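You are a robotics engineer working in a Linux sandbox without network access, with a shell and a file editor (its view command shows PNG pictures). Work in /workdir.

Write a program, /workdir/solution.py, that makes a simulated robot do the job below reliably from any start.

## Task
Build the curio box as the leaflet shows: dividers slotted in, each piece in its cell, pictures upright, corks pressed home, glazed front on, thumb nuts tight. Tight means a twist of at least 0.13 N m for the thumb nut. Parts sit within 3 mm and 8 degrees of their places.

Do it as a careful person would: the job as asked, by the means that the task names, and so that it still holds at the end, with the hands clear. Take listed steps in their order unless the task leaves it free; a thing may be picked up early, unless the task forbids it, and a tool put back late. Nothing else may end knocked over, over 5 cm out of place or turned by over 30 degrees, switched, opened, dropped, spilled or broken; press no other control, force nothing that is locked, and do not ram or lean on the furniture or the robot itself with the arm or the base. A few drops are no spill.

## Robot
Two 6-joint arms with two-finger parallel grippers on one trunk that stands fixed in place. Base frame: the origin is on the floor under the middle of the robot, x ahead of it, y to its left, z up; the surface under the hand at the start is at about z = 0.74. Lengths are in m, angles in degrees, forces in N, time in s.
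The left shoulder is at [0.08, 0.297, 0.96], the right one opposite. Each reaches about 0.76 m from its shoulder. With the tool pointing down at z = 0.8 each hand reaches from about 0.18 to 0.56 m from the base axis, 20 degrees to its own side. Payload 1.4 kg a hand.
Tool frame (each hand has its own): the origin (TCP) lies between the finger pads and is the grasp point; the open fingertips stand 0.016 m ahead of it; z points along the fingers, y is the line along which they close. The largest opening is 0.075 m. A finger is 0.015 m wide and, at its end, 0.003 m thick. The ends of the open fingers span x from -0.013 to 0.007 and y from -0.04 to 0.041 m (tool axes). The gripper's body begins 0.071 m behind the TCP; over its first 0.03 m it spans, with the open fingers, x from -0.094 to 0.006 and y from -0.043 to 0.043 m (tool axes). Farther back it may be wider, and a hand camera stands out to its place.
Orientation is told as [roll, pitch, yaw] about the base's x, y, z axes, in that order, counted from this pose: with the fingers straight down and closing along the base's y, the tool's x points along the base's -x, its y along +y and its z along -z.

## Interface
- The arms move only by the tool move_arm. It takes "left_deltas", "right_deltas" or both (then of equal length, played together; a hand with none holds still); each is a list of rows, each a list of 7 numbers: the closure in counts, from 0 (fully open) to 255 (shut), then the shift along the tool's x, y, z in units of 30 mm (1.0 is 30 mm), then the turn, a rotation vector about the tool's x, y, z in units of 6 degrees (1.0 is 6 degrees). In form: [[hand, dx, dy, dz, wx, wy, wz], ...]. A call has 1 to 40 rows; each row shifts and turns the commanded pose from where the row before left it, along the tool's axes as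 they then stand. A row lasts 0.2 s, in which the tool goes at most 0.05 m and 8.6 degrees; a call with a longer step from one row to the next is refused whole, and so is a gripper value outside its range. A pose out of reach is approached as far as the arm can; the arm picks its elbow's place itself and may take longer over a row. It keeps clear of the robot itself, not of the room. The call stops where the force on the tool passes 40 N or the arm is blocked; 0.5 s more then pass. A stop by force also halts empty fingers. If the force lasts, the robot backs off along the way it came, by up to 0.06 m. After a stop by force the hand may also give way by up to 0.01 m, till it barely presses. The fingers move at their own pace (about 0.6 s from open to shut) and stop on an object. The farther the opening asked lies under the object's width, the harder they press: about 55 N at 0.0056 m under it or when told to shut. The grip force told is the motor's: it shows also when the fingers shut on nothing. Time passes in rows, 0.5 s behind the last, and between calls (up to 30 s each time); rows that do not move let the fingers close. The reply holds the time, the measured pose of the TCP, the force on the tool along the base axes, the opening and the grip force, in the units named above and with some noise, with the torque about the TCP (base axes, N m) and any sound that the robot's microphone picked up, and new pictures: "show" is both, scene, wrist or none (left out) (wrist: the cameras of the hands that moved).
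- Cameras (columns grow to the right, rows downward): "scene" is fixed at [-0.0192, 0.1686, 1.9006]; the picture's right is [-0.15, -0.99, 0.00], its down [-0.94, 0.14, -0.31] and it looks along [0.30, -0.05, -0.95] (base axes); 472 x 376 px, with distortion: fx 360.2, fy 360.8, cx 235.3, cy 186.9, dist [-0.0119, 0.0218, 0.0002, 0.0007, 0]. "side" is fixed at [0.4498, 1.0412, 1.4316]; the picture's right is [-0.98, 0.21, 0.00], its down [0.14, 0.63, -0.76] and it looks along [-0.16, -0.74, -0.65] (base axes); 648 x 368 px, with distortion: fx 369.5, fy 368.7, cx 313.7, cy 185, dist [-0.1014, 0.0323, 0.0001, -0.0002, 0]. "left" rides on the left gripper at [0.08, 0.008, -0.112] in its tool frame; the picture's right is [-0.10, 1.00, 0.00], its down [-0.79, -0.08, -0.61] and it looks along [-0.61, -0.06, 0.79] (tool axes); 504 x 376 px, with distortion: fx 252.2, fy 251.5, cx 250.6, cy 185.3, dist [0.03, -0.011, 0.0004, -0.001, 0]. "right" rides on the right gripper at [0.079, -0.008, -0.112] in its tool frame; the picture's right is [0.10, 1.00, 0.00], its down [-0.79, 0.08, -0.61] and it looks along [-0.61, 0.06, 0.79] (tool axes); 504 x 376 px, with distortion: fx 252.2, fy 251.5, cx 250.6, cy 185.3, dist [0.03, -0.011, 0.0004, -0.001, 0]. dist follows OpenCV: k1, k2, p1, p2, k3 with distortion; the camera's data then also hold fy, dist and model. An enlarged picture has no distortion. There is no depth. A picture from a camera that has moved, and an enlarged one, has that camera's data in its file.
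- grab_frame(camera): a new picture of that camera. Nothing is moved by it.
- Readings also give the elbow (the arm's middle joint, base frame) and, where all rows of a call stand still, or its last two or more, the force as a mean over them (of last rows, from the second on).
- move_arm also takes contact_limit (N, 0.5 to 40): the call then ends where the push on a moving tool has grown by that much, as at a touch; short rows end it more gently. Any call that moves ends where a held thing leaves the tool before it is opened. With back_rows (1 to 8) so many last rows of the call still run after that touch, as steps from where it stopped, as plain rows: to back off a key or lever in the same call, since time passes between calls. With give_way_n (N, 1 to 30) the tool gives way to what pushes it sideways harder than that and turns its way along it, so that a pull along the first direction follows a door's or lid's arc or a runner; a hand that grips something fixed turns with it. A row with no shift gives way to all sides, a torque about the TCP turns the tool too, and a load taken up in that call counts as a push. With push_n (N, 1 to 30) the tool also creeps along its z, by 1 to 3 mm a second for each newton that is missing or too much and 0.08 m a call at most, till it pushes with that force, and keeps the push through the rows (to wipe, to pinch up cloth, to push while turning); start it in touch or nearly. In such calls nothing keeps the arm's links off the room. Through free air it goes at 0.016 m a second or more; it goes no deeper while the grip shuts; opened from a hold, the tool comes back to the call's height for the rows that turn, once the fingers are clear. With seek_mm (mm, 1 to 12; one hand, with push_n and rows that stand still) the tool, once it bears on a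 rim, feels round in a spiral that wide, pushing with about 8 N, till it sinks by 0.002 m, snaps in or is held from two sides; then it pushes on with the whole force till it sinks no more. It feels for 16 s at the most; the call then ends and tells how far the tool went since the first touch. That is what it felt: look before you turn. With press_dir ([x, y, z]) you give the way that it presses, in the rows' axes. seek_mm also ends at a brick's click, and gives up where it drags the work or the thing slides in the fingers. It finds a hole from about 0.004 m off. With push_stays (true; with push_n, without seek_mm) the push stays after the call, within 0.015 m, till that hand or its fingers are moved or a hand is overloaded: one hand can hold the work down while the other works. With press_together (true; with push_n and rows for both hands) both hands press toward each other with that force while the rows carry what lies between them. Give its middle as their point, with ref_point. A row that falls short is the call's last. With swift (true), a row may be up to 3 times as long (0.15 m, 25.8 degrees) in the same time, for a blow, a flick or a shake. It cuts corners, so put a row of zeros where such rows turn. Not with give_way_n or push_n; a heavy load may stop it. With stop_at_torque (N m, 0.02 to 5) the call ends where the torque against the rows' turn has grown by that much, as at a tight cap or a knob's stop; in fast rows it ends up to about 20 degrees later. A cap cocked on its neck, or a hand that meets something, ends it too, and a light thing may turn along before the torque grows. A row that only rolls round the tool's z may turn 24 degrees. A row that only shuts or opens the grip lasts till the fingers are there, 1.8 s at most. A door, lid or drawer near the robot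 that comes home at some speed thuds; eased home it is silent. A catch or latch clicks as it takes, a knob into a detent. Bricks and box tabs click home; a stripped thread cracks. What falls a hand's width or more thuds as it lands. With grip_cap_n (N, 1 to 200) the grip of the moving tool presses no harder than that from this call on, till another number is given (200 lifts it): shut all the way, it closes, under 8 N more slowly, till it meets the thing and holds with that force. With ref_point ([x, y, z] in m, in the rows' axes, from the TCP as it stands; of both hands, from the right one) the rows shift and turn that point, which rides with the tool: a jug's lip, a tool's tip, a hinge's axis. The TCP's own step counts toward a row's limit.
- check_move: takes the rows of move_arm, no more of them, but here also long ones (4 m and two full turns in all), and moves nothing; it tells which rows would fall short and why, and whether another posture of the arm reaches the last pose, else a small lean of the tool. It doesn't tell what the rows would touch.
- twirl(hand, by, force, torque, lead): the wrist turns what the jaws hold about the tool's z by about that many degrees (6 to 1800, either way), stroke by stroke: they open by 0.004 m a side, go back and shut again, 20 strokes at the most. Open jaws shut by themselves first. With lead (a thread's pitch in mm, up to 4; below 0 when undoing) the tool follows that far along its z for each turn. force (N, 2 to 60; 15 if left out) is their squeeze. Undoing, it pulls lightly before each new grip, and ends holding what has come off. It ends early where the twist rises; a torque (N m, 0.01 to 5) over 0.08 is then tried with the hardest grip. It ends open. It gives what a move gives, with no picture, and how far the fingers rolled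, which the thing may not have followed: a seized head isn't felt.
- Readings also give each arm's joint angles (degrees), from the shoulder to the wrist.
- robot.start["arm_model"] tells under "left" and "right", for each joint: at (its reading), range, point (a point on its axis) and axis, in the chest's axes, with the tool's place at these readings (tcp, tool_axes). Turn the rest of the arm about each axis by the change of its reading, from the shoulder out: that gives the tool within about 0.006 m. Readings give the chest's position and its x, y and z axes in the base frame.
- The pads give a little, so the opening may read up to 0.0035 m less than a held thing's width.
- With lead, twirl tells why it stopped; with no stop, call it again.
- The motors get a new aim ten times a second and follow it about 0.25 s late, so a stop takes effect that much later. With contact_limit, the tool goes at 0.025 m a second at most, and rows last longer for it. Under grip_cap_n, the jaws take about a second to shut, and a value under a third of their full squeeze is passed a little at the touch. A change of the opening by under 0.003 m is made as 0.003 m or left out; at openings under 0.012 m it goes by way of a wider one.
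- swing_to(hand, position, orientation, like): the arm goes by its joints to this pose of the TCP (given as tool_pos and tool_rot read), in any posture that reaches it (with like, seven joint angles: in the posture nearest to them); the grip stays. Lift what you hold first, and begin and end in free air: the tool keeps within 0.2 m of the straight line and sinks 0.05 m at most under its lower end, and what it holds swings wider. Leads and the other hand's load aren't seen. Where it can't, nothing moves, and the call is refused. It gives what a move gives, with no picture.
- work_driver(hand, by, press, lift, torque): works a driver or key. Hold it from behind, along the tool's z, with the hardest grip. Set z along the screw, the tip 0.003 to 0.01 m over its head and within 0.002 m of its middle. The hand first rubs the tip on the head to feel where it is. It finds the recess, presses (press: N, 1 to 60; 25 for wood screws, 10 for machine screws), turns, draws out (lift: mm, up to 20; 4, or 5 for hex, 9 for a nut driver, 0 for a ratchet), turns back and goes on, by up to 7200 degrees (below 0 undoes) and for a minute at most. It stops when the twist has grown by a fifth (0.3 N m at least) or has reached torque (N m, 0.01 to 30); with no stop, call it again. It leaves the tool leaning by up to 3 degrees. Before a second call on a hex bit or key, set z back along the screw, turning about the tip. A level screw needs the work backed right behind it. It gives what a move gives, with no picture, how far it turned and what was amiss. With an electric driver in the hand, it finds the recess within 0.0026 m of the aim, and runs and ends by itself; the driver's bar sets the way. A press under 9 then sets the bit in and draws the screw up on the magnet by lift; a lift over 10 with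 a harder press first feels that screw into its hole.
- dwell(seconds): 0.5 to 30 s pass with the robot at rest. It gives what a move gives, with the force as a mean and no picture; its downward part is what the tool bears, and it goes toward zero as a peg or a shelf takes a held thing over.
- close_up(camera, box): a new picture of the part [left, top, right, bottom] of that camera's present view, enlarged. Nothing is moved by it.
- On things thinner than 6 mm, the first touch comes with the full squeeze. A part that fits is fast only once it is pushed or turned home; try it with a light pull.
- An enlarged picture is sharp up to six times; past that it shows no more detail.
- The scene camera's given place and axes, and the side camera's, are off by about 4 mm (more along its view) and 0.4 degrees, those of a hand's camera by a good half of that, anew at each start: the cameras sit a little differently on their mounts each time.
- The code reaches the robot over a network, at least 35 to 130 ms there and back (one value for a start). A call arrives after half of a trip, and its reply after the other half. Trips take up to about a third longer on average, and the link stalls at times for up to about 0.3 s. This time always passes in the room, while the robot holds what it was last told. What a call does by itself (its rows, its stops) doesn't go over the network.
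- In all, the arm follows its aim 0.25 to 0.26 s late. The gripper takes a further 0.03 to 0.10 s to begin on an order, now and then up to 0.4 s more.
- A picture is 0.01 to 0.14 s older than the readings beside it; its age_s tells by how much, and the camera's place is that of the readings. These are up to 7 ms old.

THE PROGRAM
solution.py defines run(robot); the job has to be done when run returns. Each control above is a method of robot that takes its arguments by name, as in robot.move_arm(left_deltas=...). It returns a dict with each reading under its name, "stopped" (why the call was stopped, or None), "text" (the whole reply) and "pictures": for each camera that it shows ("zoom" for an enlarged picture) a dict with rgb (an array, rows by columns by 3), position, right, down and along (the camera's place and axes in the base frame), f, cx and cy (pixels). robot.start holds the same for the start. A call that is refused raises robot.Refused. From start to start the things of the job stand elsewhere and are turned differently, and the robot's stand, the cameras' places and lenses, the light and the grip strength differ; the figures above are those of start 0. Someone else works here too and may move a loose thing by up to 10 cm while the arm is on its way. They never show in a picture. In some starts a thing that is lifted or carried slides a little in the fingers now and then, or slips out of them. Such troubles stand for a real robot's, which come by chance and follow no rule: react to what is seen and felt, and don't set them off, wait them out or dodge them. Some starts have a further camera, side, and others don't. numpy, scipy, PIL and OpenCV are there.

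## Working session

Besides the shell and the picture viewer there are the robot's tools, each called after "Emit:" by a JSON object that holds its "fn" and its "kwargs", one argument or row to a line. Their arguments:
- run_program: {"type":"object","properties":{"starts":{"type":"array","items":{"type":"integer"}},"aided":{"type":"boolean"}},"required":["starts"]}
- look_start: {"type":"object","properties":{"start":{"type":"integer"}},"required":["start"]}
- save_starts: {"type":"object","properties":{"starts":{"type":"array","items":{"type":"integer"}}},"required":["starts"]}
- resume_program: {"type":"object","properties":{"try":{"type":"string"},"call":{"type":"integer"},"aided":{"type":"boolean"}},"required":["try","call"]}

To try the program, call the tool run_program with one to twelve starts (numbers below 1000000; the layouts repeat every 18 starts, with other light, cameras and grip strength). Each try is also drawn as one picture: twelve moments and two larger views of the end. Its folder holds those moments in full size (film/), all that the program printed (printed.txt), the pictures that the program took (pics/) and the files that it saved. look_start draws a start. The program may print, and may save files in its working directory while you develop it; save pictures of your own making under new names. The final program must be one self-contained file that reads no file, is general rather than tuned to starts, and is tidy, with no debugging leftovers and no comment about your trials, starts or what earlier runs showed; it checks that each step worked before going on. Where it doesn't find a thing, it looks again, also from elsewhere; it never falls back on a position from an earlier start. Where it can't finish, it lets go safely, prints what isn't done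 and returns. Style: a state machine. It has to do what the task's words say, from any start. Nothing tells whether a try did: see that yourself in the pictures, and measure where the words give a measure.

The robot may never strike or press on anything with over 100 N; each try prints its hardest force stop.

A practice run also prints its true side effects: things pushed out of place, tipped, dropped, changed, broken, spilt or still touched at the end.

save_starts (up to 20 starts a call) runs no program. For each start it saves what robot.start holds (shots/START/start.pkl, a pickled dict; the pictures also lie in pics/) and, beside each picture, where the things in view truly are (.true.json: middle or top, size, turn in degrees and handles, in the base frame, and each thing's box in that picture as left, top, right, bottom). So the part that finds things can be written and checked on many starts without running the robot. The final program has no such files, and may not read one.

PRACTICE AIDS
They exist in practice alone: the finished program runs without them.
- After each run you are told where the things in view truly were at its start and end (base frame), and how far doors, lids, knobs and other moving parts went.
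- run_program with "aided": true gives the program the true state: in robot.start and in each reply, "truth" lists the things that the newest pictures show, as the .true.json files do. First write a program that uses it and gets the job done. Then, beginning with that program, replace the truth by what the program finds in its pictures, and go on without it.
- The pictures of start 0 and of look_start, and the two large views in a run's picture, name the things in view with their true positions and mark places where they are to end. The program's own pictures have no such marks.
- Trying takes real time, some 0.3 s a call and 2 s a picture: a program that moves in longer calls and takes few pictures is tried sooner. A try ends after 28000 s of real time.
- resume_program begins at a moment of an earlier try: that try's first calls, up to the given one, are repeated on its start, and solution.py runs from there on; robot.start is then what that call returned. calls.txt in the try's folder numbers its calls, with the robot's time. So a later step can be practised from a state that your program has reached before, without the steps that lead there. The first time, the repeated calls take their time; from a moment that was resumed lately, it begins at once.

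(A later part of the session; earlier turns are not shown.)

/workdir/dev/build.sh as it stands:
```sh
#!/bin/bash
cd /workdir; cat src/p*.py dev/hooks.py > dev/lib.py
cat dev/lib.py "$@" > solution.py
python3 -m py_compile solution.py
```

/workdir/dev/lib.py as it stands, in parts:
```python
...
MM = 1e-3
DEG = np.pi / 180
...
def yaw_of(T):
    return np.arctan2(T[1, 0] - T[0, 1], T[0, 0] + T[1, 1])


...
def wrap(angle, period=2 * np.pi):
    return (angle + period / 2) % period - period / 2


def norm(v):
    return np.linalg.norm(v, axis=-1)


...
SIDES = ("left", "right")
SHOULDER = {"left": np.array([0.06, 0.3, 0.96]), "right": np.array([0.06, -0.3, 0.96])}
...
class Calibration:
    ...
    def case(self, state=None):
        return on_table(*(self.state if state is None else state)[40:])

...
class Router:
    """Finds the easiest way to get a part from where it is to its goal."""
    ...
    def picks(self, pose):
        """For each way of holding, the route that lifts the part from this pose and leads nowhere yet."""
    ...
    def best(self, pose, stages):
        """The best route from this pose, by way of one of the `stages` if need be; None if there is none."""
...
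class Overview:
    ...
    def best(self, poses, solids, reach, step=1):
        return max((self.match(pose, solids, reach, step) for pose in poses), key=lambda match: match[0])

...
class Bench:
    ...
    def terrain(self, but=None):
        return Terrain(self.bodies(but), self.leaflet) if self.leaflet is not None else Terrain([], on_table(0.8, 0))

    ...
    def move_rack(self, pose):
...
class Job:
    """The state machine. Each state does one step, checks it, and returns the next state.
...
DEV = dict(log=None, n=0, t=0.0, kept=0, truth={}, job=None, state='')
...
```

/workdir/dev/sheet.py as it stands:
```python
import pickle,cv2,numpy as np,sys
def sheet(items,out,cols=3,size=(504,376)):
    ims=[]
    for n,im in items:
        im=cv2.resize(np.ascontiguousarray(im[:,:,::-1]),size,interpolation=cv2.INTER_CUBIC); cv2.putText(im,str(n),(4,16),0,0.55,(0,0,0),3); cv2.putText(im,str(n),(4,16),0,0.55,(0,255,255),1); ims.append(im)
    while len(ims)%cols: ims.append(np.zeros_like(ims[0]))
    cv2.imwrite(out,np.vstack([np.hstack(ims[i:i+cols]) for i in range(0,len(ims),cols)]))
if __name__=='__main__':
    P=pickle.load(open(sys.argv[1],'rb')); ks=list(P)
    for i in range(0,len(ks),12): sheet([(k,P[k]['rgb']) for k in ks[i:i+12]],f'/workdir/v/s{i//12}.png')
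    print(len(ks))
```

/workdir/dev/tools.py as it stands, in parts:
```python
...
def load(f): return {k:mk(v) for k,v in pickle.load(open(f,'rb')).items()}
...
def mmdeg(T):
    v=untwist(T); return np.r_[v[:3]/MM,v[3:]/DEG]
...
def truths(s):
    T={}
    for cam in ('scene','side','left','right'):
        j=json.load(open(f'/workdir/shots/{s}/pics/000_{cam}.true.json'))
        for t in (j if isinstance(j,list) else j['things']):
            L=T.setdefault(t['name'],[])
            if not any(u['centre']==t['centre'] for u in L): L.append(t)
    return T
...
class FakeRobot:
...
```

```bash
cd /workdir; cat src/pa*.py src/pb*.py
```

```text
# ---------------------------------------------------------------------------------------------
# Pressing a cork and screwing a nut

def press_cork(bench, arm, target):
    """Presses with the shut fingertips, which `target` sets on the cork. Tells whether the cork has gone home."""
    bias = np.zeros(6)
    arm.line(raised(target, 0.016))
    for gain in (1.0, 0.7, 0.5):
        arm.come_down(raised(target, 0.005), bias)
        bias += (arm.angles(raised(target, 0.005)) - arm.angles(bench.sight(arm)[1])) * gain

    def height_under(*forces):
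        arm.send([arm.leaning(arm.angles(target) + bias, FINGERTIP, -UP * force) for force in forces], pause=2)
        tool = bench.sight(arm)[1]
        note("  press", forces[-1], (apply(inv(target), apply(tool, FINGERTIP)) - FINGERTIP) / MM, (apply(tool, FINGERTIP)[2] - TABLE_Z) / MM, arm.force, bench.score, true_of("cork", tool))  #D
        return (apply(tool, FINGERTIP)[2] - TABLE_Z) / MM

    before = height_under(0, 3, 6, 8)
    arm.send([arm.leaning(arm.angles(target) + bias, FINGERTIP, -UP * force) for force in (12, 16, 20, 23, 26, 28)], pause=3)
    note("  pressed", arm.force)  #D
    after = height_under(22, 16, 10, 6)
    arm.line(raised(target, 0.01), raised(target, HOVER))
    return after < min(before - 0.9, CORK_HOME + 17.5) or after < CORK_HOME + 16.6


class Screwing:
    """Screws a nut down in strokes. Each goes clockwise through `angle` from the tool's pose `start`."""
    PITCH, NEAR, STEP, TIGHT = 0.8, 1.4, 6 * DEG, 0.2

    def __init__(self, bench, arm, nut, grip):
        cost, start, self.angle = stroke(arm, nut.pose, grip, bench.terrain(nut))
        note("  stroke", cost, self.angle / DEG, inv(start) @ arm.pose)  #D
        if cost == np.inf:
            raise Trouble("there is no room to turn it")
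        self.bench, self.arm, self.nut, self.start = bench, arm, nut, inv(nut.pose) @ start
        self.height, self.bias, self.free = NUT_CAUGHT, np.zeros(6), []

    def nut_at(self, lift=0.0):
        return raised(self.bench.case @ self.nut.goal, (self.height + lift - NUT_CAUGHT) * MM)

    def tool_at(self, angle, lift=0.0):
        return self.nut_at(lift) @ at(yaw=-angle) @ self.start

    def arc(self, first, last, lift, bias):
        angles = np.linspace(first, last, int(abs(last - first) / (8 * DEG)) + 2)[1:]
        return [self.arm.biased(self.tool_at(angle, lift), bias) for angle in angles]

    def back(self):
        """Opens the jaws and turns back."""
        self.arm.jaws(NUT_OPENING)
        self.arm.send(self.arc(self.angle, 0, 2, self.bias) + self.arc(0, 0, 0, self.bias))

    def measure(self):
        """Measures the nut's height and how far the open jaws are off it. Tells whether the nut is seen on its stud."""
        bench, arm = self.bench, self.arm
        picture, tool = bench.sight(arm)
        fit = bench.close_fit(arm, picture, tool, self.nut, self.nut_at(), [0.0005, 0.0005, 0.003] + [0.002] * 3, np.eye(3), depths=())
        note("  nut", self.height, (fit.pose[2, 3] - TABLE_Z) / MM, fit.score, inv(self.nut_at()) @ fit.pose, "tool", inv(self.tool_at(0)) @ tool, bench.score)  #D
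        seen = fit.score > 0.45 and gap_xy(fit.pose, self.nut_at()) < 2.5 * MM
        if seen:
            self.height = np.clip((self.height + (fit.pose[2, 3] - TABLE_Z) / MM) / 2, NUT_SEATED - 0.5, NUT_CAUGHT + 0.5)
        self.bias += (arm.angles(self.tool_at(0)) - arm.angles(tool)) * 0.5
        bench.follow_case(arm, tool, 0.3)
        return seen

    def turn(self):
        """One stroke with the hardest grip, in small steps once the nut is nearly down. Tells whether it is tight."""
        arm, twists = self.arm, []
        arm.jaws(0, grip_cap_n=200)
        if not 14 * MM < arm.width < 22 * MM:
            raise Trouble("the jaws have missed the nut")
        steps = int(self.angle / self.STEP) if self.height < NUT_SEATED + self.NEAR else 2
        for first, last in itertools.pairwise(np.linspace(0, self.angle, steps + 1)):
            arm.send(self.arc(first, last, -2, 0))
            twists.append(arm.torque[2])
            if steps > 2 and len(twists) > 1 and np.mean(twists[-2:]) > np.median(self.free or [0.06]) + self.TIGHT:
                note("  tight", np.array(twists) * 100, self.free)  #D
                return True
        note("  twists", np.array(twists) * 100, arm.force, arm.width / MM)  #D
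        self.free += twists * (steps == 2)
        self.height = max(self.height - self.PITCH * self.angle / (2 * np.pi), NUT_SEATED - 0.5)
        return False


# ---------------------------------------------------------------------------------------------
# The job

PARKED = {side: frame(pointing(sign * 80 * DEG, 0), (0.1, sign * 0.55, 1.0)) for side, sign in zip(SIDES, (1, -1))}


def calibration_views(arm, case, terrain, count):
    """Poses that show the case to the hand's camera, with the joints set as differently as can be."""
    views = []
    for yaw, lean, bank, distance, x in itertools.product((0, -35, 35, -70, 70), (20, 0, 40), (0, -20, 20),
                                                          (0.22, 0.19, 0.26), (0, -0.06, 0.06)):
        axes = pointing(bearing(arm.side, case[:3, 3]) + yaw * DEG, lean * DEG, bank * DEG)
        pose = looking_at(arm, apply(case, [x, 0, 0.02]), axes, distance)
        q = arm.angles(pose)
        if slack(q) > 4 * DEG and terrain.clearance(body_points(arm, q) - UP * 0.03, 12):
            views.append((pose, q * [3, 2, 1.5, 1, 1, 0.6]))
    chosen = views[:1]
    while len(chosen) < min(count, len(views)):
        chosen.append(max(views, key=lambda view: min(norm(view[1] - other[1]) for other in chosen)))
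    return [pose for pose, _ in chosen]


def learn_from_view(arm, known):
    """Takes the case and the fingers in the hand's picture into the calibration, which has had `known` such views."""
    calibration, picture, best = arm.calibration, arm.picture(), None
    for roll in (0, -3, 3, -6, 6) if known < 3 else (0,):
        start = picture.pose @ at(yaw=roll * DEG) @ inv(picture.pose) @ calibration.case()
        fit = Fit([picture], start, CASE, [TABLE, arm.hand()], [0.02] * 3 + [0.1] * 3, axes=arm.pose,
                  reach=56 if known < 2 else 30, rounds=(8, 6, 4, 3, 2, 2))
        best = fit if best is None or fit.score > best.score else best
        if best.score > 0.75:
            break
    note("  view", known, best.score, best.count, inv(arm.pose) @ best.pose @ inv(calibration.case()) @ arm.pose)  #D
    keep("view", picture, best, [TABLE, arm.hand()], best.score < 0.65)  #D
    if best.score < 0.65:
        return False
    calibration.update(arm.side, arm.q, best, calibration.case, [0.5 * MM] * 3 + [0.1 * DEG] * 3)
    picture.pose, ends, roots = arm.camera, finger_models(75, FINGER), finger_models(75)
    fit = Fit([picture], arm.pose, ends[:6] + ends[8:14], [TABLE, (arm.pose, roots[6:8] + roots[14:] + [PALM])],
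              [0.004] * 3 + [0.002] * 3, reach=0 if known else 12)
    note("  fingers", fit.score, inv(arm.pose) @ fit.pose)  #D
    if fit.score > 0.6:
        calibration.update(arm.side, arm.q, fit, lambda state: calibration.tool(arm.side, arm.q, state),
                           [0.3 * MM] * 3 + [5 * DEG] * 3)
    return True


class Job:
    """The state machine. Each state does one step, checks it, and returns the next state.

    `part` is the part in work, `route` its way, and `held` its pose in the tool's frame while it is in the jaws.
    """
    TRIES = 8

    def __init__(self, robot):
        self.robot, self.bench, self.calibration = robot, Bench(robot), Calibration()
        self.arms = [Arm(robot, side, self.calibration) for side in SIDES]
        self.part, self.route, self.held, self.calibrated = self.bench.parts[0], None, None, False

    def run(self):
        state = self.survey
        state = resumed(self, state)  #D
        while state:
            try:
                entered(self, state)  #D
                state = state()
            except (Trouble, self.robot.Refused) as trouble:
                print(f"{self.part.name}: {trouble}")
                note("TROUBLE", self.part.name, str(trouble))  #D
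                state = self.retry(self.recover) if state != self.finish else None
            except Exception:  #D
                state = crashed(self)  #D
        undone = [part.name for part in self.bench.parts if not part.done]
        print("Not done: " + ", ".join(undone) if undone else "The curio box is built.")

    def retry(self, state):
        """Counts a failed try at the part in work, and leads on to this state while tries are left."""
        self.part.tries += 1
        return state if self.part.tries <= self.TRIES else self.finish

    def other(self, arm):
        return self.arms[arm is self.arms[0]]

    def go(self, arm, pose):
        waypoints = plan_swing(arm, arm.angles(pose), self.bench.terrain(), self.other(arm))
        if waypoints is None:
            raise Trouble(f"the {arm.side} arm has no free way")
        arm.swing(*waypoints)

    def park(self, *arms):
        for arm in sorted(arms, key=lambda arm: -arm.pose[2, 3]):
            if np.abs(arm.q - arm.angles(PARKED[arm.side])).max() > 8 * DEG:
                self.go(arm, PARKED[arm.side])

    def let_go(self, pose):
        """Opens the jaws on a part that stands at this pose, and draws the hand up."""
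        arm = self.route.arm
        arm.jaws(max(arm.width + RELEASE + MM, 16 * MM))
        self.part.pose, self.held, arm.load = pose, None, NO_LOAD
        arm.line(raised(arm.pose, 0.06))

    # The states

    def survey(self):
        self.park(*self.arms)
        self.bench.survey(self.arms)
        if not self.calibrated:
            return self.calibrate
        return self.search if self.bench.missing() else self.choose

    def calibrate(self):
        bench = self.bench
        self.calibration.loosen_case(6 * MM, bench.case)
        for arm in self.arms:
            self.park(self.other(arm))
            known = 0
            for pose in calibration_views(arm, bench.case, bench.terrain(), 12):
                if known < 7:
                    self.go(arm, pose)
                    known += learn_from_view(arm, known)
            if known < 4:
                raise Trouble(f"the {arm.side} camera doesn't show the case")
        note("calibrated", inv(bench.case) @ self.calibration.case(), self.calibration.state[:20] / MM, self.calibration.state[20:40] / MM)  #D
        bench.move_all(self.calibration.case() @ inv(bench.case))
        self.calibrated = True
        return self.search if bench.missing() else self.choose

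    def search(self):
        """Looks with the hands' cameras for the parts that the scene camera doesn't show."""
        bench = self.bench
        for arm, heading in itertools.product(self.arms, np.array([0, 30, -30, 60, -60]) * DEG):
            wanted = [part for part in bench.missing() if part.small]
            if wanted:
                self.park(self.other(arm))
                place = SHOULDER[arm.side] + rot_z(heading) @ [0.3, 0, 0.05]
                self.go(arm, frame(pointing(heading, (45 if abs(heading) < 1 else 20) * DEG), place))
                picture = arm.picture()
                view = Overview([picture], BENCH, [PLATE, arm.hand(), (bench.leaflet, LEAFLET)])
                view.keep_to_mat()
                view.hide(bench.bodies() + [(part.pose, FRONT_PANE) for part in bench.others() if part.kind == "front"], 5)
                keep("search", picture)  #D
                bench.assign(view, wanted)
        if bench.missing():
            bench.empty.clear()
        return self.choose

    def choose(self):
        """Takes up the next part of the leaflet, and of several like pieces the one that is easiest to get."""
        bench = self.bench
        waiting = [part for part in bench.parts if not part.done]
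        if not waiting:
            return self.finish
        part = waiting[0]
        if part.name == "short divider":
            part = max((twin for twin in waiting if twin.name == part.name), key=lambda twin: gap_xy(bench.case @ twin.goal, bench.rack))
        self.part = part
        if part.placed:
            return self.press if part.kind == "cork" else self.screw
        pieces = [twin for twin in waiting if twin.name == part.name and twin.pose is not None]
        if not pieces or bench.disturbed():
            return self.retry(self.survey)
        stages, options = bench.stages(part), []
        for piece in pieces:
            route = Router(self.arms, part, bench.case @ part.goal, bench.terrain(piece)).best(piece.pose, stages)
            note("  route", piece.pose[:2, 3] / MM, route and (route.cost, route.arm.side, route.stage is not None, np.arccos(-route.grip[2, 2]) / DEG, route.grip[0, 3] / MM, np.arcsin(route.pinch[2, 1]) / DEG))  #D
            options += [(route.cost - 20 * bench.in_case(piece.pose), route, piece)] if route else []
        if not options:
            raise Trouble("it is out of reach")
        _, self.route, piece = min(options, key=lambda option: option[0])
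        part.pose, piece.pose = piece.pose, part.pose
        return self.approach

    def approach(self):
        """Brings the hand over the part and measures it."""
        part, arm, expected = self.part, self.route.arm, self.part.pose
        self.park(self.other(arm))
        arm.jaws(part.opening(self.route.pinch))
        self.go(arm, raised(expected @ self.route.pinch, HOVER))
        found = self.bench.locate(arm, part)
        if found is None:
            self.bench.empty.append(expected)
            part.pose = None if part.small else expected
            return self.retry(self.survey)
        if found is not part or abs(wrap(yaw_of(part.pose) - yaw_of(expected))) > 12 * DEG:
            return self.retry(self.choose)
        return self.grip

    def grip(self):
        """Takes the part, lifts it and measures how it sits in the fingers."""
        bench, part, route, arm = self.bench, self.part, self.route, self.route.arm
        target, banked = part.pose @ route.pinch, abs(route.pinch[2, 1]) > 0.1
        arm.settle(raised(target, 0.027), 1.5 * MM, 3 * MM)
        arm.nudge(target, pause=1)
        arm.settle(target, 1.2 * MM)
        note("  at grip", inv(target) @ arm.pose, arm.force)  #D
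        arm.jaws(0, grip_cap_n=10 if banked else 40 if part.small else 200)
        note("  shut", arm.width / MM, inv(target) @ arm.pose, arm.force)  #D
        if not banked and not max(part.width(route.grip) - 4 * MM, MM) < arm.width < part.width(route.grip) + 3 * MM:
            raise Trouble("the jaws haven't shut on it")
        held = inv(part.pose @ route.grip if banked else arm.pose) @ part.pose
        if part.kind != "front":
            held = frame(rot(np.cross(held[:3, :3] @ route.grip[:3, 1], [0, 1, 0]))) @ held
        held[1, 3] -= apply(held, part.middle)[1]
        self.held, part.pose, arm.load = held, None, apply(held, part.outline)
        if part.small:
            self.measure_held([0.002, 0.0005, 0.002, 0.01, 0.004, 0.01], (-4, -2, 2, 4))
        if banked:
            arm.line(raised(target, 0.03), step=10 * MM)
            arm.jaws(0, grip_cap_n=200)
        arm.line(raised(target, HOVER + 0.012), step=15 * MM)
        if part.small:
            self.measure_held([0.001, 0.0005, 0.001, 0.01, 0.004, 0.01], ())
        if arm.width < max(part.width(route.grip) - 4 * MM, MM):
            raise Trouble("it hasn't come along")
        return self.put_down if route.stage is not None and part.small else self.insert

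    def measure_held(self, sigma, depths):
        arm = self.route.arm
        fit = self.bench.close_fit(arm, arm.picture(), arm.pose, self.part, arm.pose @ self.held, sigma, depths=depths)
        note("  held", fit.score, fit.count, inv(arm.pose) @ fit.pose @ inv(self.held), "ideal", inv(arm.pose) @ fit.pose @ self.route.grip)  #D
        if fit.score > 0.45:
            self.held = inv(arm.pose) @ fit.pose

    def put_down(self):
        """Sets the part on the mat, from where it is taken again with another grip or by the other hand."""
        arm = self.route.arm
        target = self.route.end @ inv(self.route.grip) @ inv(self.held)
        self.go(arm, raised(target, HOVER))
        arm.settle(raised(target, 0.012), 2 * MM, 3 * MM)
        arm.settle(raised(target, -0.003), 2 * MM, MM, 4)
        note("  down", inv(target) @ arm.pose, arm.force)  #D
        self.let_go(levelled(arm.pose @ self.held))
        return self.choose

    def insert(self):
        """Brings the part over its place and feeds it in."""
        bench, part, route, arm = self.bench, self.part, self.route, self.route.arm
        goal, helper = route.end @ inv(route.grip), None if part.small else self.other(arm)
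        self.go(arm, raised(goal, max(0.065, part.entry - part.goal[2, 3] + 0.04)) @ inv(self.held))
        tool, before = bench.sight(arm, [(arm.pose @ self.held, part.bulk)])[1], bench.case
        note("  over", inv(tool) @ arm.pose, bench.score)  #D
        if gap_xy(tool, arm.pose) > 5 * MM:
            bench.follow_case(arm, tool)
            self.route = route = route._replace(end=bench.case @ inv(before) @ route.end)
            goal = route.end @ inv(route.grip)
        insertion = Insertion(bench, arm, helper, part, self.held, goal)
        if helper:
            stand = insertion.helper_pose(bench.terrain())
            if stand is None:
                insertion.helper = None
            else:
                helper.jaws(0.075)
                self.go(helper, stand)
        insertion.look(wide=True)
        seated = insertion.slot_in() if part.kind == "divider" else insertion.drop_in()
        self.held = insertion.held
        if not seated:
            raise Trouble("it doesn't go in")
        if part.kind == "nut":
            return self.start_nut
        self.let_go(goal)
        return self.check if route.stage is None else self.choose

    def check(self):
        """Looks whether the part has stayed in its place."""
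        part = self.part
        offset = self.bench.offset(self.route.arm, part)
        note("  true", true_of(part.name, part.pose))  #D
        part.pose, part.placed, part.done = self.bench.case @ part.goal, True, part.kind != "cork"
        return self.choose

    def press(self):
        """Presses a cork home."""
        bench, cork = self.bench, self.part
        top, terrain, options = apply(cork.pose, [0, 0, 0.016]), bench.terrain(), []
        for arm, lean, yaw in itertools.product(self.arms, (15, 25, 35), (0, -25, 25)):
            axes = pointing(bearing(arm.side, top) + yaw * DEG, lean * DEG)
            pose = frame(axes, top - axes @ FINGERTIP)
            options.append((strain(arm, raised(pose, 0.004), 0, terrain) + 0.2 * lean + 0.1 * abs(yaw) + (arm is not self.route.arm), arm, pose))
        cost, arm, pose = min(options, key=lambda option: option[0])
        note("  press with", cost, arm.side, np.arccos(-pose[2, 2]) / DEG, arm.angles(pose) / DEG)  #D
        if cost == np.inf:
            raise Trouble("no hand gets at it")
        self.park(self.other(arm))
        arm.jaws(0, grip_cap_n=200)
        self.go(arm, raised(pose, HOVER))
        if not press_cork(bench, arm, pose):
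            raise Trouble("it hasn't gone home")
        cork.goal = at(*cork.goal[:2, 3], CORK_HOME * MM)
        cork.pose, cork.done = bench.case @ cork.goal, True
        return self.choose

    def start_nut(self):
        """Gives a nut its first turn before the jaws let go of it."""
        bench, nut, arm = self.bench, self.part, self.route.arm
        self.held, arm.load, nut.pose, nut.placed = None, NO_LOAD, bench.case @ nut.goal, True
        bench.follow_case(arm, bench.sight(arm)[1])
        screwing = Screwing(bench, arm, nut, self.route.grip)
        screwing.turn()
        screwing.back()
        return self.tighten(screwing)

    def screw(self):
        """Comes back to a nut that is on its stud."""
        arm = self.route.arm
        screwing = Screwing(self.bench, arm, self.part, self.route.grip)
        start = screwing.tool_at(0)
        self.park(self.other(arm))
        arm.jaws(NUT_OPENING)
        self.go(arm, raised(start, HOVER))
        arm.line(raised(start, 0.012))
        arm.settle(start)
        return self.tighten(screwing)

    def tighten(self, screwing):
        nut, arm, unseen = self.part, screwing.arm, 0
        for _ in range(int(3600 * DEG / screwing.angle)):
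            unseen = 0 if screwing.measure() else unseen + 1
            if unseen > 3:
                nut.pose, nut.placed = None, False
                raise Trouble("it isn't seen on its stud")
            if screwing.turn():
                arm.jaws(NUT_OPENING)
                arm.line(raised(arm.pose, 0.05))
                nut.goal = at(*nut.goal[:2, 3], NUT_SEATED * MM)
                nut.pose, nut.done = self.bench.case @ nut.goal, True
                return self.choose
            screwing.back()
        raise Trouble("it doesn't get tight")

    def recover(self):
        """Draws the hands up. A part that is still held goes on its way; else the bench is surveyed anew."""
        for arm in self.arms:
            holding = self.held is not None and arm is self.route.arm
            if holding and arm.width < max(self.part.width(self.route.grip) - 6 * MM, MM):
                self.held, arm.load, holding = None, NO_LOAD, False
            if arm.pose[2, 3] < TABLE_Z + 0.11:
                if not holding:
                    arm.jaws(min(arm.width + 0.012, 0.075))
                arm.line(raised(arm.pose, 0.05))
        if self.held is None:
            return self.survey
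        self.park(self.other(self.route.arm))
        return self.put_down if self.route.stage is not None and self.part.small else self.insert

    def finish(self):
        """Lets go of what is still held, and takes the hands clear."""
        self.park(*self.arms)


def run(robot):
    robot = Logged(robot)  #D
    Job(robot).run()
```

```bash
cd /workdir; cat dev/hooks.py dev/sim.py dev/show.py
```

```text
# ---- development hooks (never in the final program)
import os, re, pickle, time, traceback, json, resource
np.set_printoptions(precision=1, suppress=True, linewidth=400)
DEV = dict(log=None, n=0, t=0.0, kept=0, truth={}, job=None, state='')
def _fmt(a):
    if isinstance(a, np.ndarray) and a.shape == (4, 4):
        v = untwist(a); return '[' + ' '.join(f'{x:.1f}' for x in v[:3] / MM) + ' | ' + ' '.join(f'{x:.1f}' for x in v[3:] / DEG) + ']'
    if isinstance(a, np.ndarray):
        return '[' + ' '.join(f'{x:.1f}' for x in a.ravel()) + ']'
    if isinstance(a, (float, np.floating)): return f'{a:.2f}'
    if isinstance(a, (tuple, list)): return '(' + ' '.join(map(_fmt, a)) + ')'
    if isinstance(a, dict): return '{' + ', '.join(f'{k}: {_fmt(v)}' for k, v in a.items()) + '}'
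    return str(a)
def note(*a):
    if DEV['log'] is None: DEV['log'] = open('log.txt', 'w', 1)
    print(' '.join(map(_fmt, a)), file=DEV['log'])
def keep(tag, picture, fit=None, scenery=None, when=True):
    if not (when or CONFIG.get('all')) or DEV['kept'] > CONFIG.get('max', 250): return
    os.makedirs('k', exist_ok=True); DEV['kept'] += 1; name = f"k/{DEV['n']:04d}_{tag}"
    im = np.ascontiguousarray(picture.rgb).copy()
    if fit is not None:
        for view in fit.views:
            if view.picture is picture:
                for u, w in zip(picture.pixels(apply(fit.pose, view.points)), getattr(view, 'weight', np.zeros(len(view.points)))):
                    cv2.circle(im, (int(round(u[0] * 8)), int(round(u[1] * 8))), 7, (255, 0, 0) if w > .3 else (0, 0, 255), -1, cv2.LINE_AA, 3)
    cv2.imwrite(name + '.jpg', im[..., ::-1], [cv2.IMWRITE_JPEG_QUALITY, 88])
    job = DEV['job']; d = dict(rgb=cv2.imencode('.png', picture.rgb)[1], pose=picture.pose, told=picture.told, focal=picture.focal, centre=picture.centre,
             job=snapshot(job), fit=fit and dict(pose=fit.pose, start=fit.start, axes=fit.axes, score=fit.score), scenery=[b[0] for b in scenery or ()], truth=DEV['truth'])
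    pickle.dump(d, open(name + '.pkl', 'wb'))
    if when: note('    kept', name)
def true_of(name, near):
    kind = name.split()[-1]; first = name.split()[0]; out = []
    for key, things in DEV['truth'].items():
        if kind in key and (first in key or kind == 'front'): out += things
    case = DEV['truth'].get('black curio case')
    if not out or not case or near is None: return None
    t = min(out, key=lambda t: norm(np.array(t['centre'][:2]) - near[:2, 3])); job = DEV['job']
    yaw = case[0]['yaw'] * DEG; yaw += np.pi * round(wrap(yaw_of(job.bench.case) - yaw) / np.pi)
    C = on_table(*case[0]['centre'][:2], yaw)
    return apply(inv(C), t['centre']) / MM, 'tilt', t.get('tilt'), 'yaw', wrap(t['yaw'] * DEG - yaw) / DEG, t.get('foot_top_z'), 'case', inv(job.bench.case) @ C
class Logged:
    def __init__(s, r):
        s.r = r; s.start = r.start; s.Refused = r.Refused; s.see(r.start)
        if r.start['time'] > 0: s.start = {**pickle.load(open('/workdir/shots/0/start.pkl', 'rb')), 'time': r.start['time']}
    def see(s, reply):
        DEV['t'] = reply.get('time', DEV['t']); T = {}
        for t in reply.get('truth') or []: T.setdefault(t['name'], []).append(t)
        DEV['truth'] = {**DEV['truth'], **T}
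        for line in (reply.get('text') or '').split('\n') if 'time' in reply and DEV['n'] else ():
            if line and not line.startswith(('left_', 'right_', 'chest', 'time:', 'picture', 'truth', 'Picture')): note('    TEXT', DEV['n'], line[:260])
    def __getattr__(s, k):
        f = getattr(s.r, k)
        def g(**kw):
            DEV['n'] += 1; reply = f(**kw); s.see(reply)
            for side in SIDES:
                if side + '_deltas' in kw and k == 'move_arm':
                    if 'calls' not in DEV: DEV['calls'] = open('moves.txt', 'w', 1)
                    arm = DEV['job'] and DEV['job'].arms[side == 'right']; rows = kw[side + '_deltas']; p = np.array(reply[side + '_tool_pos'])
                    print(DEV['n'], side[0], len(rows), f"c{rows[-1][0]:.0f}", kw.get('grip_cap_n', ''), 'p', _fmt(p / MM - [0, 0, 740]), 'lag', arm and _fmt((arm.command[:3, 3] - p) / MM + 1e-9), 'q', _fmt(np.array(reply[side + '_joint angles'])),
                          'F', _fmt(np.array(reply[side + '_ft_force'])), f"w {reply[side + '_width'] / MM:.1f} {reply[side + '_finger_force']}", file=DEV['calls'])
            return reply
        return g
def snapshot(job):
    b = job.bench; r = job.route
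    return dict(n=DEV['n'], cal=dict(job.calibration.__dict__), bench={k: v for k, v in b.__dict__.items() if k not in ('robot', 'parts')},
                parts=[{k: v for k, v in p.__dict__.items() if k in PART_KEYS} for p in b.parts],
                arms=[{k: v for k, v in a.__dict__.items() if k not in ('robot', 'calibration', 'reply')} for a in job.arms],
                job={k: v for k, v in job.__dict__.items() if isinstance(v, (bool, int, float, np.ndarray, type(None))) and k != 'route'},
                part=b.parts.index(job.part), route=r and {**r._asdict(), 'arm': job.arms.index(r.arm)}, state=DEV['state'])
PART_KEYS = ('pose', 'placed', 'done', 'tries', 'goal')
def restore(job, d):
    job.calibration.__dict__.update(d['cal']); job.bench.__dict__.update(d['bench']); job.__dict__.update(d['job'])
    for p, v in zip(job.bench.parts, d['parts']): p.__dict__.update(v)
    for a, v in zip(job.arms, d['arms']): a.__dict__.update(v)
    job.part = job.bench.parts[d['part']]; job.route = d['route'] and Route(**{**d['route'], 'arm': job.arms[d['route']['arm']]})
try: CONFIG = json.load(open('/workdir/dev/config.json'))
except Exception: CONFIG = {}
def start_number():
    m = re.search(r'start(\d+)', os.getcwd()); return m.group(1) if m else ''
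def resumed(job, state):
    DEV['job'] = job
    if job.robot.start['time'] > 0:
        d = pickle.load(open(CONFIG['resume'], 'rb')); restore(job, d); DEV['n'] = d['n']; state = getattr(job, d['state'])
        for p in job.bench.parts: p.tries = 0
    return state
def entered(job, state):
    DEV['state'] = state.__name__; only = CONFIG.get('only', {}).get(start_number()) or CONFIG.get('only', {}).get('all')
    if only and state == job.choose:
        for p in job.bench.parts:
            if not any(w in p.name for w in only): p.done = True
    note(f"== {state.__name__} {job.part.name} call {DEV['n']} t {DEV['t']:.0f} cpu {time.process_time():.0f} mem {resource.getrusage(resource.RUSAGE_SELF).ru_maxrss // 1024}")
    os.makedirs('ck', exist_ok=True); pickle.dump(snapshot(job), open(f"ck/{DEV['n']:04d}_{state.__name__}.pkl", 'wb'))
    if DEV['t'] > CONFIG.get('until', 1e9) and state != job.finish: raise SystemExit
def crashed(job):
    note('CRASH', traceback.format_exc()); print('CRASH', traceback.format_exc()[-300:]); DEV['crashes'] = DEV.get('crashes', 0) + 1
    return job.recover if DEV['crashes'] < 2 else None
from tools import *
def make(st):
    job=Job(FakeRobot(st)); b=job.bench; T=truths(st); DEV['job']=job; DEV['log']=open('/dev/null','w')
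    c=T['black curio case'][0]; b.case=on_table(*c['centre'][:2],c['yaw']*DEG)
    D=pickle.load(open('/workdir/dev/det.pkl','rb'))[st]
    return job,b,T,D
if __name__=='__main__':
    job,b,T,D=make(3); print(type(D), D.keys() if hasattr(D,'keys') else len(D)); print(D)
import sys,glob,cv2,os; sys.path.insert(0,'/workdir/dev')
from sheet import sheet
run=sys.argv[1]; items=[]
for pat in sys.argv[2:]:
    fs=sorted(glob.glob(f'/workdir/runs/{run}/k/{pat}*.jpg')) or sorted(glob.glob(f'/workdir/runs/{run}/{pat}'))
    items+=[(os.path.basename(f)[:-4],cv2.imread(f)[...,::-1]) for f in fs]
print(len(items)); sheet(items[:12],'/workdir/v/a.png',cols=min(3,len(items)) if len(items)!=4 else 2)
```

View /workdir/start0/pics/000_side.png

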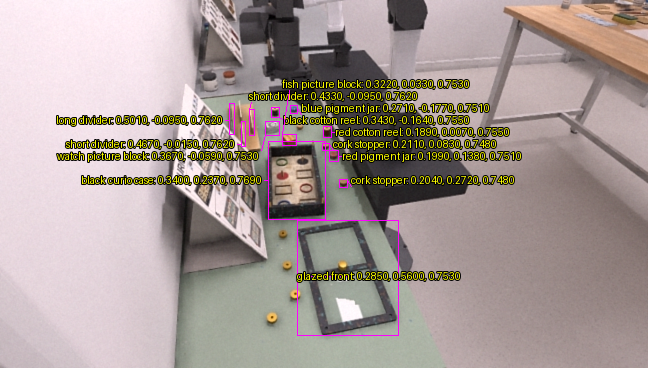

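```bash
cd /workdir; cat dev/tools.py; cat exp/e19.py; grep -h "out of reach" -r runs/033*/log.txt | head -8; du -sh runs; df -h . | tail -1; free -m
```

```text
import sys; sys.path.insert(0,'/workdir/dev')
from lib import *; import pickle,json,glob,time
from sheet import sheet
np.set_printoptions(precision=1,suppress=True,linewidth=200)
def mk(d):
    p=Picture.__new__(Picture); p.__dict__.update(d); p.grains={}; p.size=np.array(p.rgb.shape[1::-1]); p.smooth=cv2.GaussianBlur(p.rgb.astype(np.float32),(0,0),.7); return p
def load(f): return {k:mk(v) for k,v in pickle.load(open(f,'rb')).items()}
def overlay(p,pose,solids,scen,k=1,im=None,col=(255,0,0),blind=False):
    im=cv2.resize(p.rgb,None,fx=k,fy=k,interpolation=cv2.INTER_CUBIC) if im is None else im
    e=Edges(p,pose,solids,scen,blind)
    for u in (p.pixels(apply(pose,e.points))+.5)*k-.5: cv2.circle(im,(int(round(u[0]*8)),int(round(u[1]*8))),11,col,-1,cv2.LINE_AA,3)
    return im
def mmdeg(T):
    v=untwist(T); return np.r_[v[:3]/MM,v[3:]/DEG]
from scipy.optimize import least_squares
def bundle(fn,G,free,groups,widths=(8,5,3,2,2),gs=2.0,blind=False):
    """groups: [pictures,pose,scenery,sigma(6)] ; poses are updated in place"""
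    G=dict(G); G0=dict(G); n=len(free); P0=[g[1] for g in groups]
    for w in widths:
        S=fn(G); SS=[fn({**G,k:G[k]+1e-5}) for k in free]; R=[];J=[];W=[]
        for i,g in enumerate(groups):
            for p in g[0]:
                e=Edges(p,g[1],S,g[2],blind)
                if not len(e.points): continue
                e.measure(g[1],w); r,sl=e.linearise(g[1],g[1]); j=np.zeros((len(r),n+6*len(groups))); j[:,n+6*i:n+6*i+6]=sl*g[3]; eye=apply(inv(g[1]),p.pose[:3,3])
                for a,s in enumerate(SS):
                    q=np.vstack([o.edges(eye)[0] for o in s]); j[:,a]=((q[e.index]-e.points)*sl[:,:3]).sum(1)/1e-5
                R.append(r);J.append(j);W.append(e.weight)
        r,J,W=np.concatenate(R),np.vstack(J),np.concatenate(W); pr=np.r_[np.full(n,gs**-2),np.ones(6*len(groups))]
        x0=np.r_[[G[k]-G0[k] for k in free],np.concatenate([untwist(inv(a)@g[1])/g[3] for a,g in zip(P0,groups)])]; x=0*x0
        for it in range(5):
            V=W/(1+((r-J@x)/(.4*w/(1+.5*it)+.2))**2)**2; H=J.T@(J*V[:,None])+np.diag(pr); x=np.linalg.solve(H,J.T@(V*r)-pr*x0)
        for a,k in enumerate(free): G[k]+=x[a]
        for i,g in enumerate(groups): g[1]=g[1]@twist(x[n+6*i:n+6*i+6]*g[3])
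    print({k:round(float(G[k]),2) for k in free},'inl',np.mean((np.abs(r-J@x)<1)&(W>.3)).round(2),len(r)); return G
def truths(s):
    T={}
    for cam in ('scene','side','left','right'):
        j=json.load(open(f'/workdir/shots/{s}/pics/000_{cam}.true.json'))
        for t in (j if isinstance(j,list) else j['things']):
            L=T.setdefault(t['name'],[])
            if not any(u['centre']==t['centre'] for u in L): L.append(t)
    return T
NAMES={'jar':'{} pigment jar','reel':'{} cotton reel','block':'{} picture block'}
def tname(p): return NAMES[p.kind].format(p.name.split()[0]) if p.kind in NAMES else {'cork':'cork stopper','front':'glazed front'}.get(p.name,p.name)
class FakeRobot:
    def __init__(s,st): s.start=pickle.load(open(f'/workdir/shots/{st}/start.pkl','rb'))
LEAF=[(103,55),(114,124),(100,45),(137,61),(106,109),(102,50),(102,73),(116,62),(100,40),(122,60),(118,85),(106,79),(100,78),(100,41),(102,52),(133,50),(108,73),(112,118)]
def survey_dir(st): return {10:'/workdir/runs/011_start10',11:'/workdir/runs/018_start11'}.get(st) or glob.glob(f'/workdir/runs/03[12]_start{st}')[0]

def run(robot):
    robot=Logged(robot); job=Job(robot); resumed(job,None); A=job.arms[0]
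    try: job.grip()
    except Trouble as t: note(t)
    def probe(A,T,tag):
        rows=[]; last=A.command
        for P in (A.as_read(T),):
            d=untwist(inv(last)@P); rows.append([0.0,*map(float,d[:3]/.03),*map(float,d[3:]/(6*DEG))])
        r=robot.r.check_move(**{A.side+'_deltas':rows}); note(tag,{k:v for k,v in r.items() if k not in('pictures','truth')})
    for h in (.06,.03,0,-.02): probe(A,raised(A.pose,h),f'h{h}')
    job.recover(); job.park(A); note('parked',A.pose,A.q/DEG)
    B=job.arms[1]
    for x in (.30,.26,.22,.18): probe(B,frame(pointing(0,0),[x,-.3,.76]),f'x{x}')
TROUBLE bee block it is out of reach
TROUBLE bee block it is out of reach
TROUBLE bee block it is out of reach
TROUBLE bee block it is out of reach
TROUBLE bee block it is out of reach
TROUBLE bee block it is out of reach
2.1G	runs
/dev/vda        252G  3.6G   78G   5% /
               total        used        free      shared  buff/cache   available
Mem:            3984         350        3559          13         303        3634
Swap:              0           0           0
```

```bash
cd /workdir; cat runs/033*/log.txt | grep TEXT | sed -e 's/ *TEXT [0-9]* //' | sed -e 's/[-0-9.]\+/N/g' | sort | uniq -c | sort -rn | cut -c1-330 | head -30; cat runs/035*/log.txt | cut -c1-500 | tail -20
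```

```text
    TEXT 216 stops so far: 1, the hardest at 40 N
  shut 0.00 [-10.3 -0.3 -39.0 | 0.2 0.1 1.0] [2.0 -4.1 -0.6]
the jaws haven't shut on it
h0.06 {stopped: None, text: left hand would fall short: row 1 (row 1: joint 4 at its end (1 is at the shoulder); short by 0.078 m and 2.0 degrees; no clear posture reaches the last pose from here; it does with the tool turned by [-11.0, -9.0, 3.0] degrees about the base axes), left hand would fall short: row 1 (row 1: joint 4 at its end (1 is at the shoulder); short by 0.078 m and 2.0 degrees; no clear posture reaches the last pose from here; it does with the tool turned by [-11.0, -9.0, 3.0] de
h0.03 {stopped: None, text: left hand would fall short: row 1 (row 1: joint 4 at its end (1 is at the shoulder); short by 0.045 m and 1.0 degrees; no clear posture reaches the last pose from here; it does with the tool turned by [-11.0, -9.0, 3.0] degrees about the base axes), left hand would fall short: row 1 (row 1: joint 4 at its end (1 is at the shoulder); short by 0.045 m and 1.0 degrees; no clear posture reaches the last pose from here; it does with the tool turned by [-11.0, -9.0, 3.0] de
h0 {stopped: None, text: left hand would fall short: row 1 (row 1: joint 4 at its end (1 is at the shoulder); short by 0.012 m and 0.0 degrees; no clear posture reaches the last pose from here; it does with the tool turned by [-1.0, -14.0, 6.0] degrees about the base axes), left hand would fall short: row 1 (row 1: joint 4 at its end (1 is at the shoulder); short by 0.012 m and 0.0 degrees; no clear posture reaches the last pose from here; it does with the tool turned by [-1.0, -14.0, 6.0] degre
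h-0.02 {stopped: None, text: every row is in reach, every row is in reach: }
    TEXT 217 left joints allow a turn about the tool's z of: [30.0, -130.0]
    TEXT 217 stops so far: 1, the hardest at 40 N
    TEXT 218 left hand out of reach, approached as far as the arm can: row 8 (row 8: joint 4 at its end (1 is at the shoulder); short by 0.029 m and 1.0 degrees)
    TEXT 218 left joints allow a turn about the tool's z of: [100.0, -140.0]
    TEXT 218 stops so far: 1, the hardest at 40 N
    TEXT 219 left hand out of reach, approached as far as the arm can: row 1 (row 1: joint 4 at its end (1 is at the shoulder); short by 0.023 m and 3.0 degrees)
    TEXT 219 left joints allow a turn about the tool's z of: [100.0, -140.0]
    TEXT 219 stops so far: 1, the hardest at 40 N
parked [238.1 -108.9 1067.0 | 112.9 116.3 -19.6] [-69.2 38.8 30.2 86.2 3.8 18.0]
x0.3 {stopped: None, text: every row is in reach, every row is in reach: }
x0.26 {stopped: None, text: every row is in reach, every row is in reach: }
x0.22 {stopped: None, text: right hand would fall short: row 1 (row 1: the arm would meet the robot's body; short by 0.174 m and 40.0 degrees; another posture of the arm reaches the last pose), right hand would fall short: row 1 (row 1: the arm would meet the robot's body; short by 0.174 m and 40.0 degrees; another posture of the arm reaches the last pose)}
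x0.18 {stopped: None, text: right hand would fall short: row 1 (row 1: the arm would meet the robot's body; short by 0.172 m and 41.0 degrees; no clear posture reaches the last pose from here; it does with the tool turned by [-10.0, 11.0, 1.0] degrees about the base axes), right hand would fall short: row 1 (row 1: the arm would meet the robot's body; short by 0.172 m and 41.0 degrees; no clear posture reaches the last pose from here; it does with the tool turned by [-10.0, 11.0, 1.0] degrees ab
```

```bash
cd /workdir; grep -h "TEXT" runs/03[345]*/log.txt | grep -v "allow a turn" | grep -v "stops so far" | sed -e 's/ *TEXT [0-9]* //' | cut -c1-250 | sort | uniq -c | sort -rn | head -30; ls runs/033_start6; grep -n "" runs/033_start6/moves.txt | tail -22 | cut -c1-220
```

```text
      4 left hand out of reach, approached as far as the arm can: row 1 (row 1: the arm would meet the robot's body; short by 0.008 m and 0.0 degrees)
      4 left hand out of reach, approached as far as the arm can: row 1 (row 1: the arm would meet the robot's body; short by 0.006 m and 0.0 degrees)
      2 left hand out of reach, approached as far as the arm can: row 1 (row 1: the arm would meet the robot's body; short by 0.009 m and 0.0 degrees)
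      1 left hand out of reach, approached as far as the arm can: row 8 (row 8: joint 4 at its end (1 is at the shoulder); short by 0.029 m and 1.0 degrees)
      1 left hand out of reach, approached as far as the arm can: row 1 (row 1: the arm would meet the robot's body; short by 0.004 m and 0.0 degrees)
      1 left hand out of reach, approached as far as the arm can: row 1 (row 1: joint 4 at its end (1 is at the shoulder); short by 0.023 m and 3.0 degrees)
calls.txt
ck
film
film.png
k
log.txt
pics
printed.txt
solution.pygrep: runs/033_start6/moves.txt: No such file or directory
```

```bash
cd /workdir; cat > dev/sim.py <<'EOF'
from tools import *
DET=pickle.load(open('/workdir/dev/det.pkl','rb'))
def make(st):
    job=Job(FakeRobot(st)); b=job.bench; DEV['job']=job; DEV['log']=open('/dev/null','w')
    D,small=DET[st]; b.case=D['black curio case']; b.leaflet=D['leaf']
    T=truths(st); L=T['long divider'][0]
    return job,b,D,small,T
if __name__=='__main__':
    job,b,D,small,T=make(3); print({k:mmdeg(v) for k,v in D.items()}); print([(n,mmdeg(p)[:2]) for n,p in small]); print(T['long divider'],T['short divider'])
EOF
dev/build.sh; cd dev; python3 sim.py
```

```text
{'black curio case': array([451.5,  30.7, 740. ,  -0. ,  -0. , -97. ]), 'long divider': array([ 612. , -344.3,  740. ,   -0. ,   -0. ,  -90. ]), 'glazed front': array([423. , 363.7, 740. ,   0. ,   0. ,  88. ]), 'leaf': array([592.5,  45.7, 740. ,   0. ,   0. ,   0. ])}
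[('blue jar', array([ 438. , -169.5])), ('red jar', array([ 384., -159.])), ('green jar', array([ 453., -411.])), ('cork', array([ 505.5, -289.5])), ('cork', array([ 387., -213.])), ('cork', array([328.5, -84. ])), ('red reel', array([ 498. , -226.5])), ('black reel', array([ 493.5, -157.5])), ('watch block', array([ 483., -351.])), ('bee block', array([ 427.5, -333. ])), ('fish block', array([ 723., -285.])), ('thumb nut', array([600. , 358.5])), ('thumb nut', array([591., 285.])), ('thumb nut', array([646.5, 399. ])), ('thumb nut', array([547.5, 222. ]))]
[{'name': 'long divider', 'centre': [0.645, -0.341, 0.762], 'size': [0.258, 0.003, 0.035], 'yaw': -90.0, 'tilt': 0, 'foot_top_z': [0.745, 0.78], 'box': [56, 100, 129, 167]}] [{'name': 'short divider', 'centre': [0.611, -0.261, 0.762], 'size': [0.13, 0.003, 0.035], 'yaw': -90.0, 'tilt': 0, 'foot_top_z': [0.745, 0.78], 'box': [104, 126, 143, 161]}, {'name': 'short divider', 'centre': [0.611, -0.421, 0.762], 'size': [0.13, 0.003, 0.035], 'yaw': -90.0, 'tilt': 0, 'foot_top_z': [0.745, 0.78], 'box': [61, 86, 100, 122]}, {'name': 'short divider', 'centre': [0.577, -0.342, 0.762], 'size': [0.13, 0.003, 0.035], 'yaw': -90.0, 'tilt': 0, 'foot_top_z': [0.745, 0.78], 'box': [91, 97, 130, 132]}]
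```

```bash
cd /workdir; cat > dev/sim.py <<'EOF'
from tools import *
DET=pickle.load(open('/workdir/dev/det.pkl','rb'))
def make(st):
    job=Job(FakeRobot(st)); b=job.bench; DEV['job']=job; DEV['log']=open('/dev/null','w')
    D,small=DET[st]; b.case=D['black curio case']; b.leaflet=D['leaf']; b.move_rack(D['long divider'])
    next(p for p in b.parts if p.kind=='front').pose=D['glazed front']
    for n,pose in small:
        p=next((p for p in b.parts if p.name==n and p.pose is None),None)
        if p: p.pose=pose
    x,y=np.meshgrid(np.arange(.2,.6,.03),np.arange(-.55,.7,.03)); b.spaces=np.c_[x.ravel(),y.ravel(),0*x.ravel()]
    return job,b
EOF
cat > dev/t47.py <<'EOF'
from sim import *
for st in range(18):
    job,b=make(st); out=[]
    for k,p in enumerate(b.parts[:4]):
        ter=b.terrain(p); R=Router(job.arms,p,b.case@b.parts[2 if k else 0].goal,ter); picks=R.picks(p.pose); best={}
        for pk,(c,e) in zip(picks,R.ends):
            bank=int(round(abs(np.arcsin(pk.pinch[2,1]))/DEG)); tot=pk.cost+c-(1+(bank/25)**2)*bool(bank)
            if tot<best.get(bank,np.inf): best[bank]=tot
        ks=sorted(best)[:2]; side=min(SIDES,key=lambda s:norm(p.pose[:2,3]-SHOULDER[s][:2])); 
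        out.append(f"d{norm(p.pose[:2,3]-SHOULDER[side][:2])/MM:.0f} "+' '.join(f'{k}:{best[k]:.1f}' for k in ks))
        if k==0: p.pose=b.case@p.goal; p.placed=True
    print(st,f'{wrap(yaw_of(b.rack),np.pi)/DEG:.0f}',' | '.join(out),flush=True)
EOF
cd dev; time python3 t47.py
```

```text
0 90 d491 0:3.7 14:3.6 | d502 0:3.7 14:3.2 | d430 14:6.0 24:4.6 | d431 0:4.2 14:3.3
1 81 d635 34:4.1 44:6.9 | d614 24:3.9 34:3.8 | d598 24:4.1 34:4.0 | d567 14:4.2 24:3.7
2 -89 d506 0:3.8 14:3.4 | d494 0:4.2 14:4.1 | d464 0:4.9 14:4.9 | d439 0:4.3 14:4.3
3 90 d588 24:3.2 34:3.3 | d553 14:4.0 24:3.7 | d566 14:3.9 24:3.5 | d520 0:5.6 14:3.7
4 -83 d657  | d634 24:7.7 34:5.5 | d623 34:6.2 44:6.7 | d590 24:6.0 34:5.8
5 -89 d582 24:4.7 34:4.9 | d557 14:4.5 24:4.2 | d551 14:4.6 24:4.3 | d514 0:6.7 14:4.6
6 90 d489 0:3.6 14:3.5 | d500 0:3.6 14:3.1 | d428 0:6.2 14:5.6 | d429 0:4.1 14:3.3
7 90 d619 24:6.6 34:7.9 | d615 24:4.4 34:3.3 | d568  | d554 14:7.3 24:4.8
8 90 d532 14:3.9 24:3.8 | d511 0:4.4 14:3.9 | d498 0:4.8 14:4.3 | d464 0:4.3 14:4.3
9 -83 d605 24:3.7 34:3.7 | d565 14:4.7 24:4.0 | d589 14:4.4 24:3.7 | d538 14:3.9 24:3.7
10 90 d496 0:3.3 14:2.9 | d482 0:3.7 14:3.5 | d456 0:4.1 14:4.1 | d429 0:3.7 14:3.7
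11 -89 d502 0:3.6 14:3.2 | d485 0:4.1 14:3.8 | d465 0:4.3 14:4.3 | d435 0:4.1 14:4.1
12 -88 d598 24:4.7 34:4.7 | d577 14:5.4 24:4.9 | d562 14:6.9 24:5.6 | d530 14:5.4 24:5.4
13 89 d408 0:2.7 14:2.8 | d391 0:3.4 14:3.6 | d373 0:3.6 14:3.8 | d340 0:3.7 14:3.8
14 90 d532 14:3.5 24:3.4 | d505 0:3.9 14:3.4 | d504 0:3.9 14:3.4 | d464 0:3.8 14:3.8
15 -87 d535 14:3.0 24:2.8 | d500 0:4.4 14:3.9 | d515 0:4.2 14:3.6 | d468 0:3.9 14:3.8
16 -89 d583 14:8.8 24:4.0 | d552 14:3.9 24:3.6 | d558 14:3.8 24:3.5 | d515 0:5.4 14:3.8
17 90 d609 24:5.5 34:5.3 | d595 14:5.3 24:4.7 | d567 14:7.8 24:5.5 | d543 14:5.0 24:4.9
real	0m55.848s
user	0m55.414s
sys	0m0.108s
```

```bash
cd /workdir; ls runs | tr '\n' ' '; cat runs/013*/printed.txt | cut -c1-230 | tail -40; grep -n "grip long" -A8 runs/033_start11/log.txt | cut -c1-220 | head -30; grep -n "grip short" -A6 runs/033_start11/log.txt | cut -c1-220 | head -30
```

```text
002_start9 003_start11 004_start11 005_start10 005_start4 005_start9 006_start9 007_start5 008_start5 009_start11 009_start13 010_start11 011_start10 012_start4 013_start4 014_start11 015_start11 016_start11 017_start11 018_start11 019_start11 020_start11 021_start11 022_start11 023_start11 024_start11 025_start11 026_start11 027_start11 028_start11 029_start11 030_start11 031_start0 031_start1 031_start2 031_start3 031_start4 031_start5 031_start6 031_start7 031_start8 032_start12 032_start13 032_start14 032_start15 032_start16 032_start17 032_start9 033_start10 033_start11 033_start13 033_start6 034_start6 035_start6 39:== grip long divider call 46 t 68 cpu 8 mem 234
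40-  at grip [-0.2 -0.2 -0.6 | -0.1 -0.0 0.0] [-8.2 1.3 0.6]
41-  shut 2.10 [0.6 -0.4 0.6 | 0.1 -0.0 -0.1] [-1.6 0.1 0.9]
42-== insert long divider call 52 t 74 cpu 8 mem 234
43-  over [0.5 -0.7 -0.2 | 0.1 0.0 0.2] (0.85 517)
44-helper 30 0.89
45-  large 0.75 319 [-0.1 0.1 -0.3 | -0.2 0.3 0.0]
46-    kept k/0059_large
47-  look [0.1 -2.4 74.7 | -0.4 -0.6 0.5] (0.83 581) [0.2 -0.4 0.3]
74:== grip short divider call 100 t 116 cpu 13 mem 234
75-  at grip [0.5 0.1 1.1 | 0.1 0.1 0.2] [0.8 -0.3 0.1]
76-  shut 2.10 [-1.7 -3.5 -4.0 | 1.4 0.0 -0.6] [-4.7 4.7 4.3]
77-== insert short divider call 108 t 126 cpu 13 mem 234
78-  over [-0.3 2.3 0.5 | -0.4 0.2 -0.1] (0.57 715)
79-helper 42 0.90
80-  large 0.80 171 [-0.5 0.2 0.2 | 0.5 -0.7 0.1]
```

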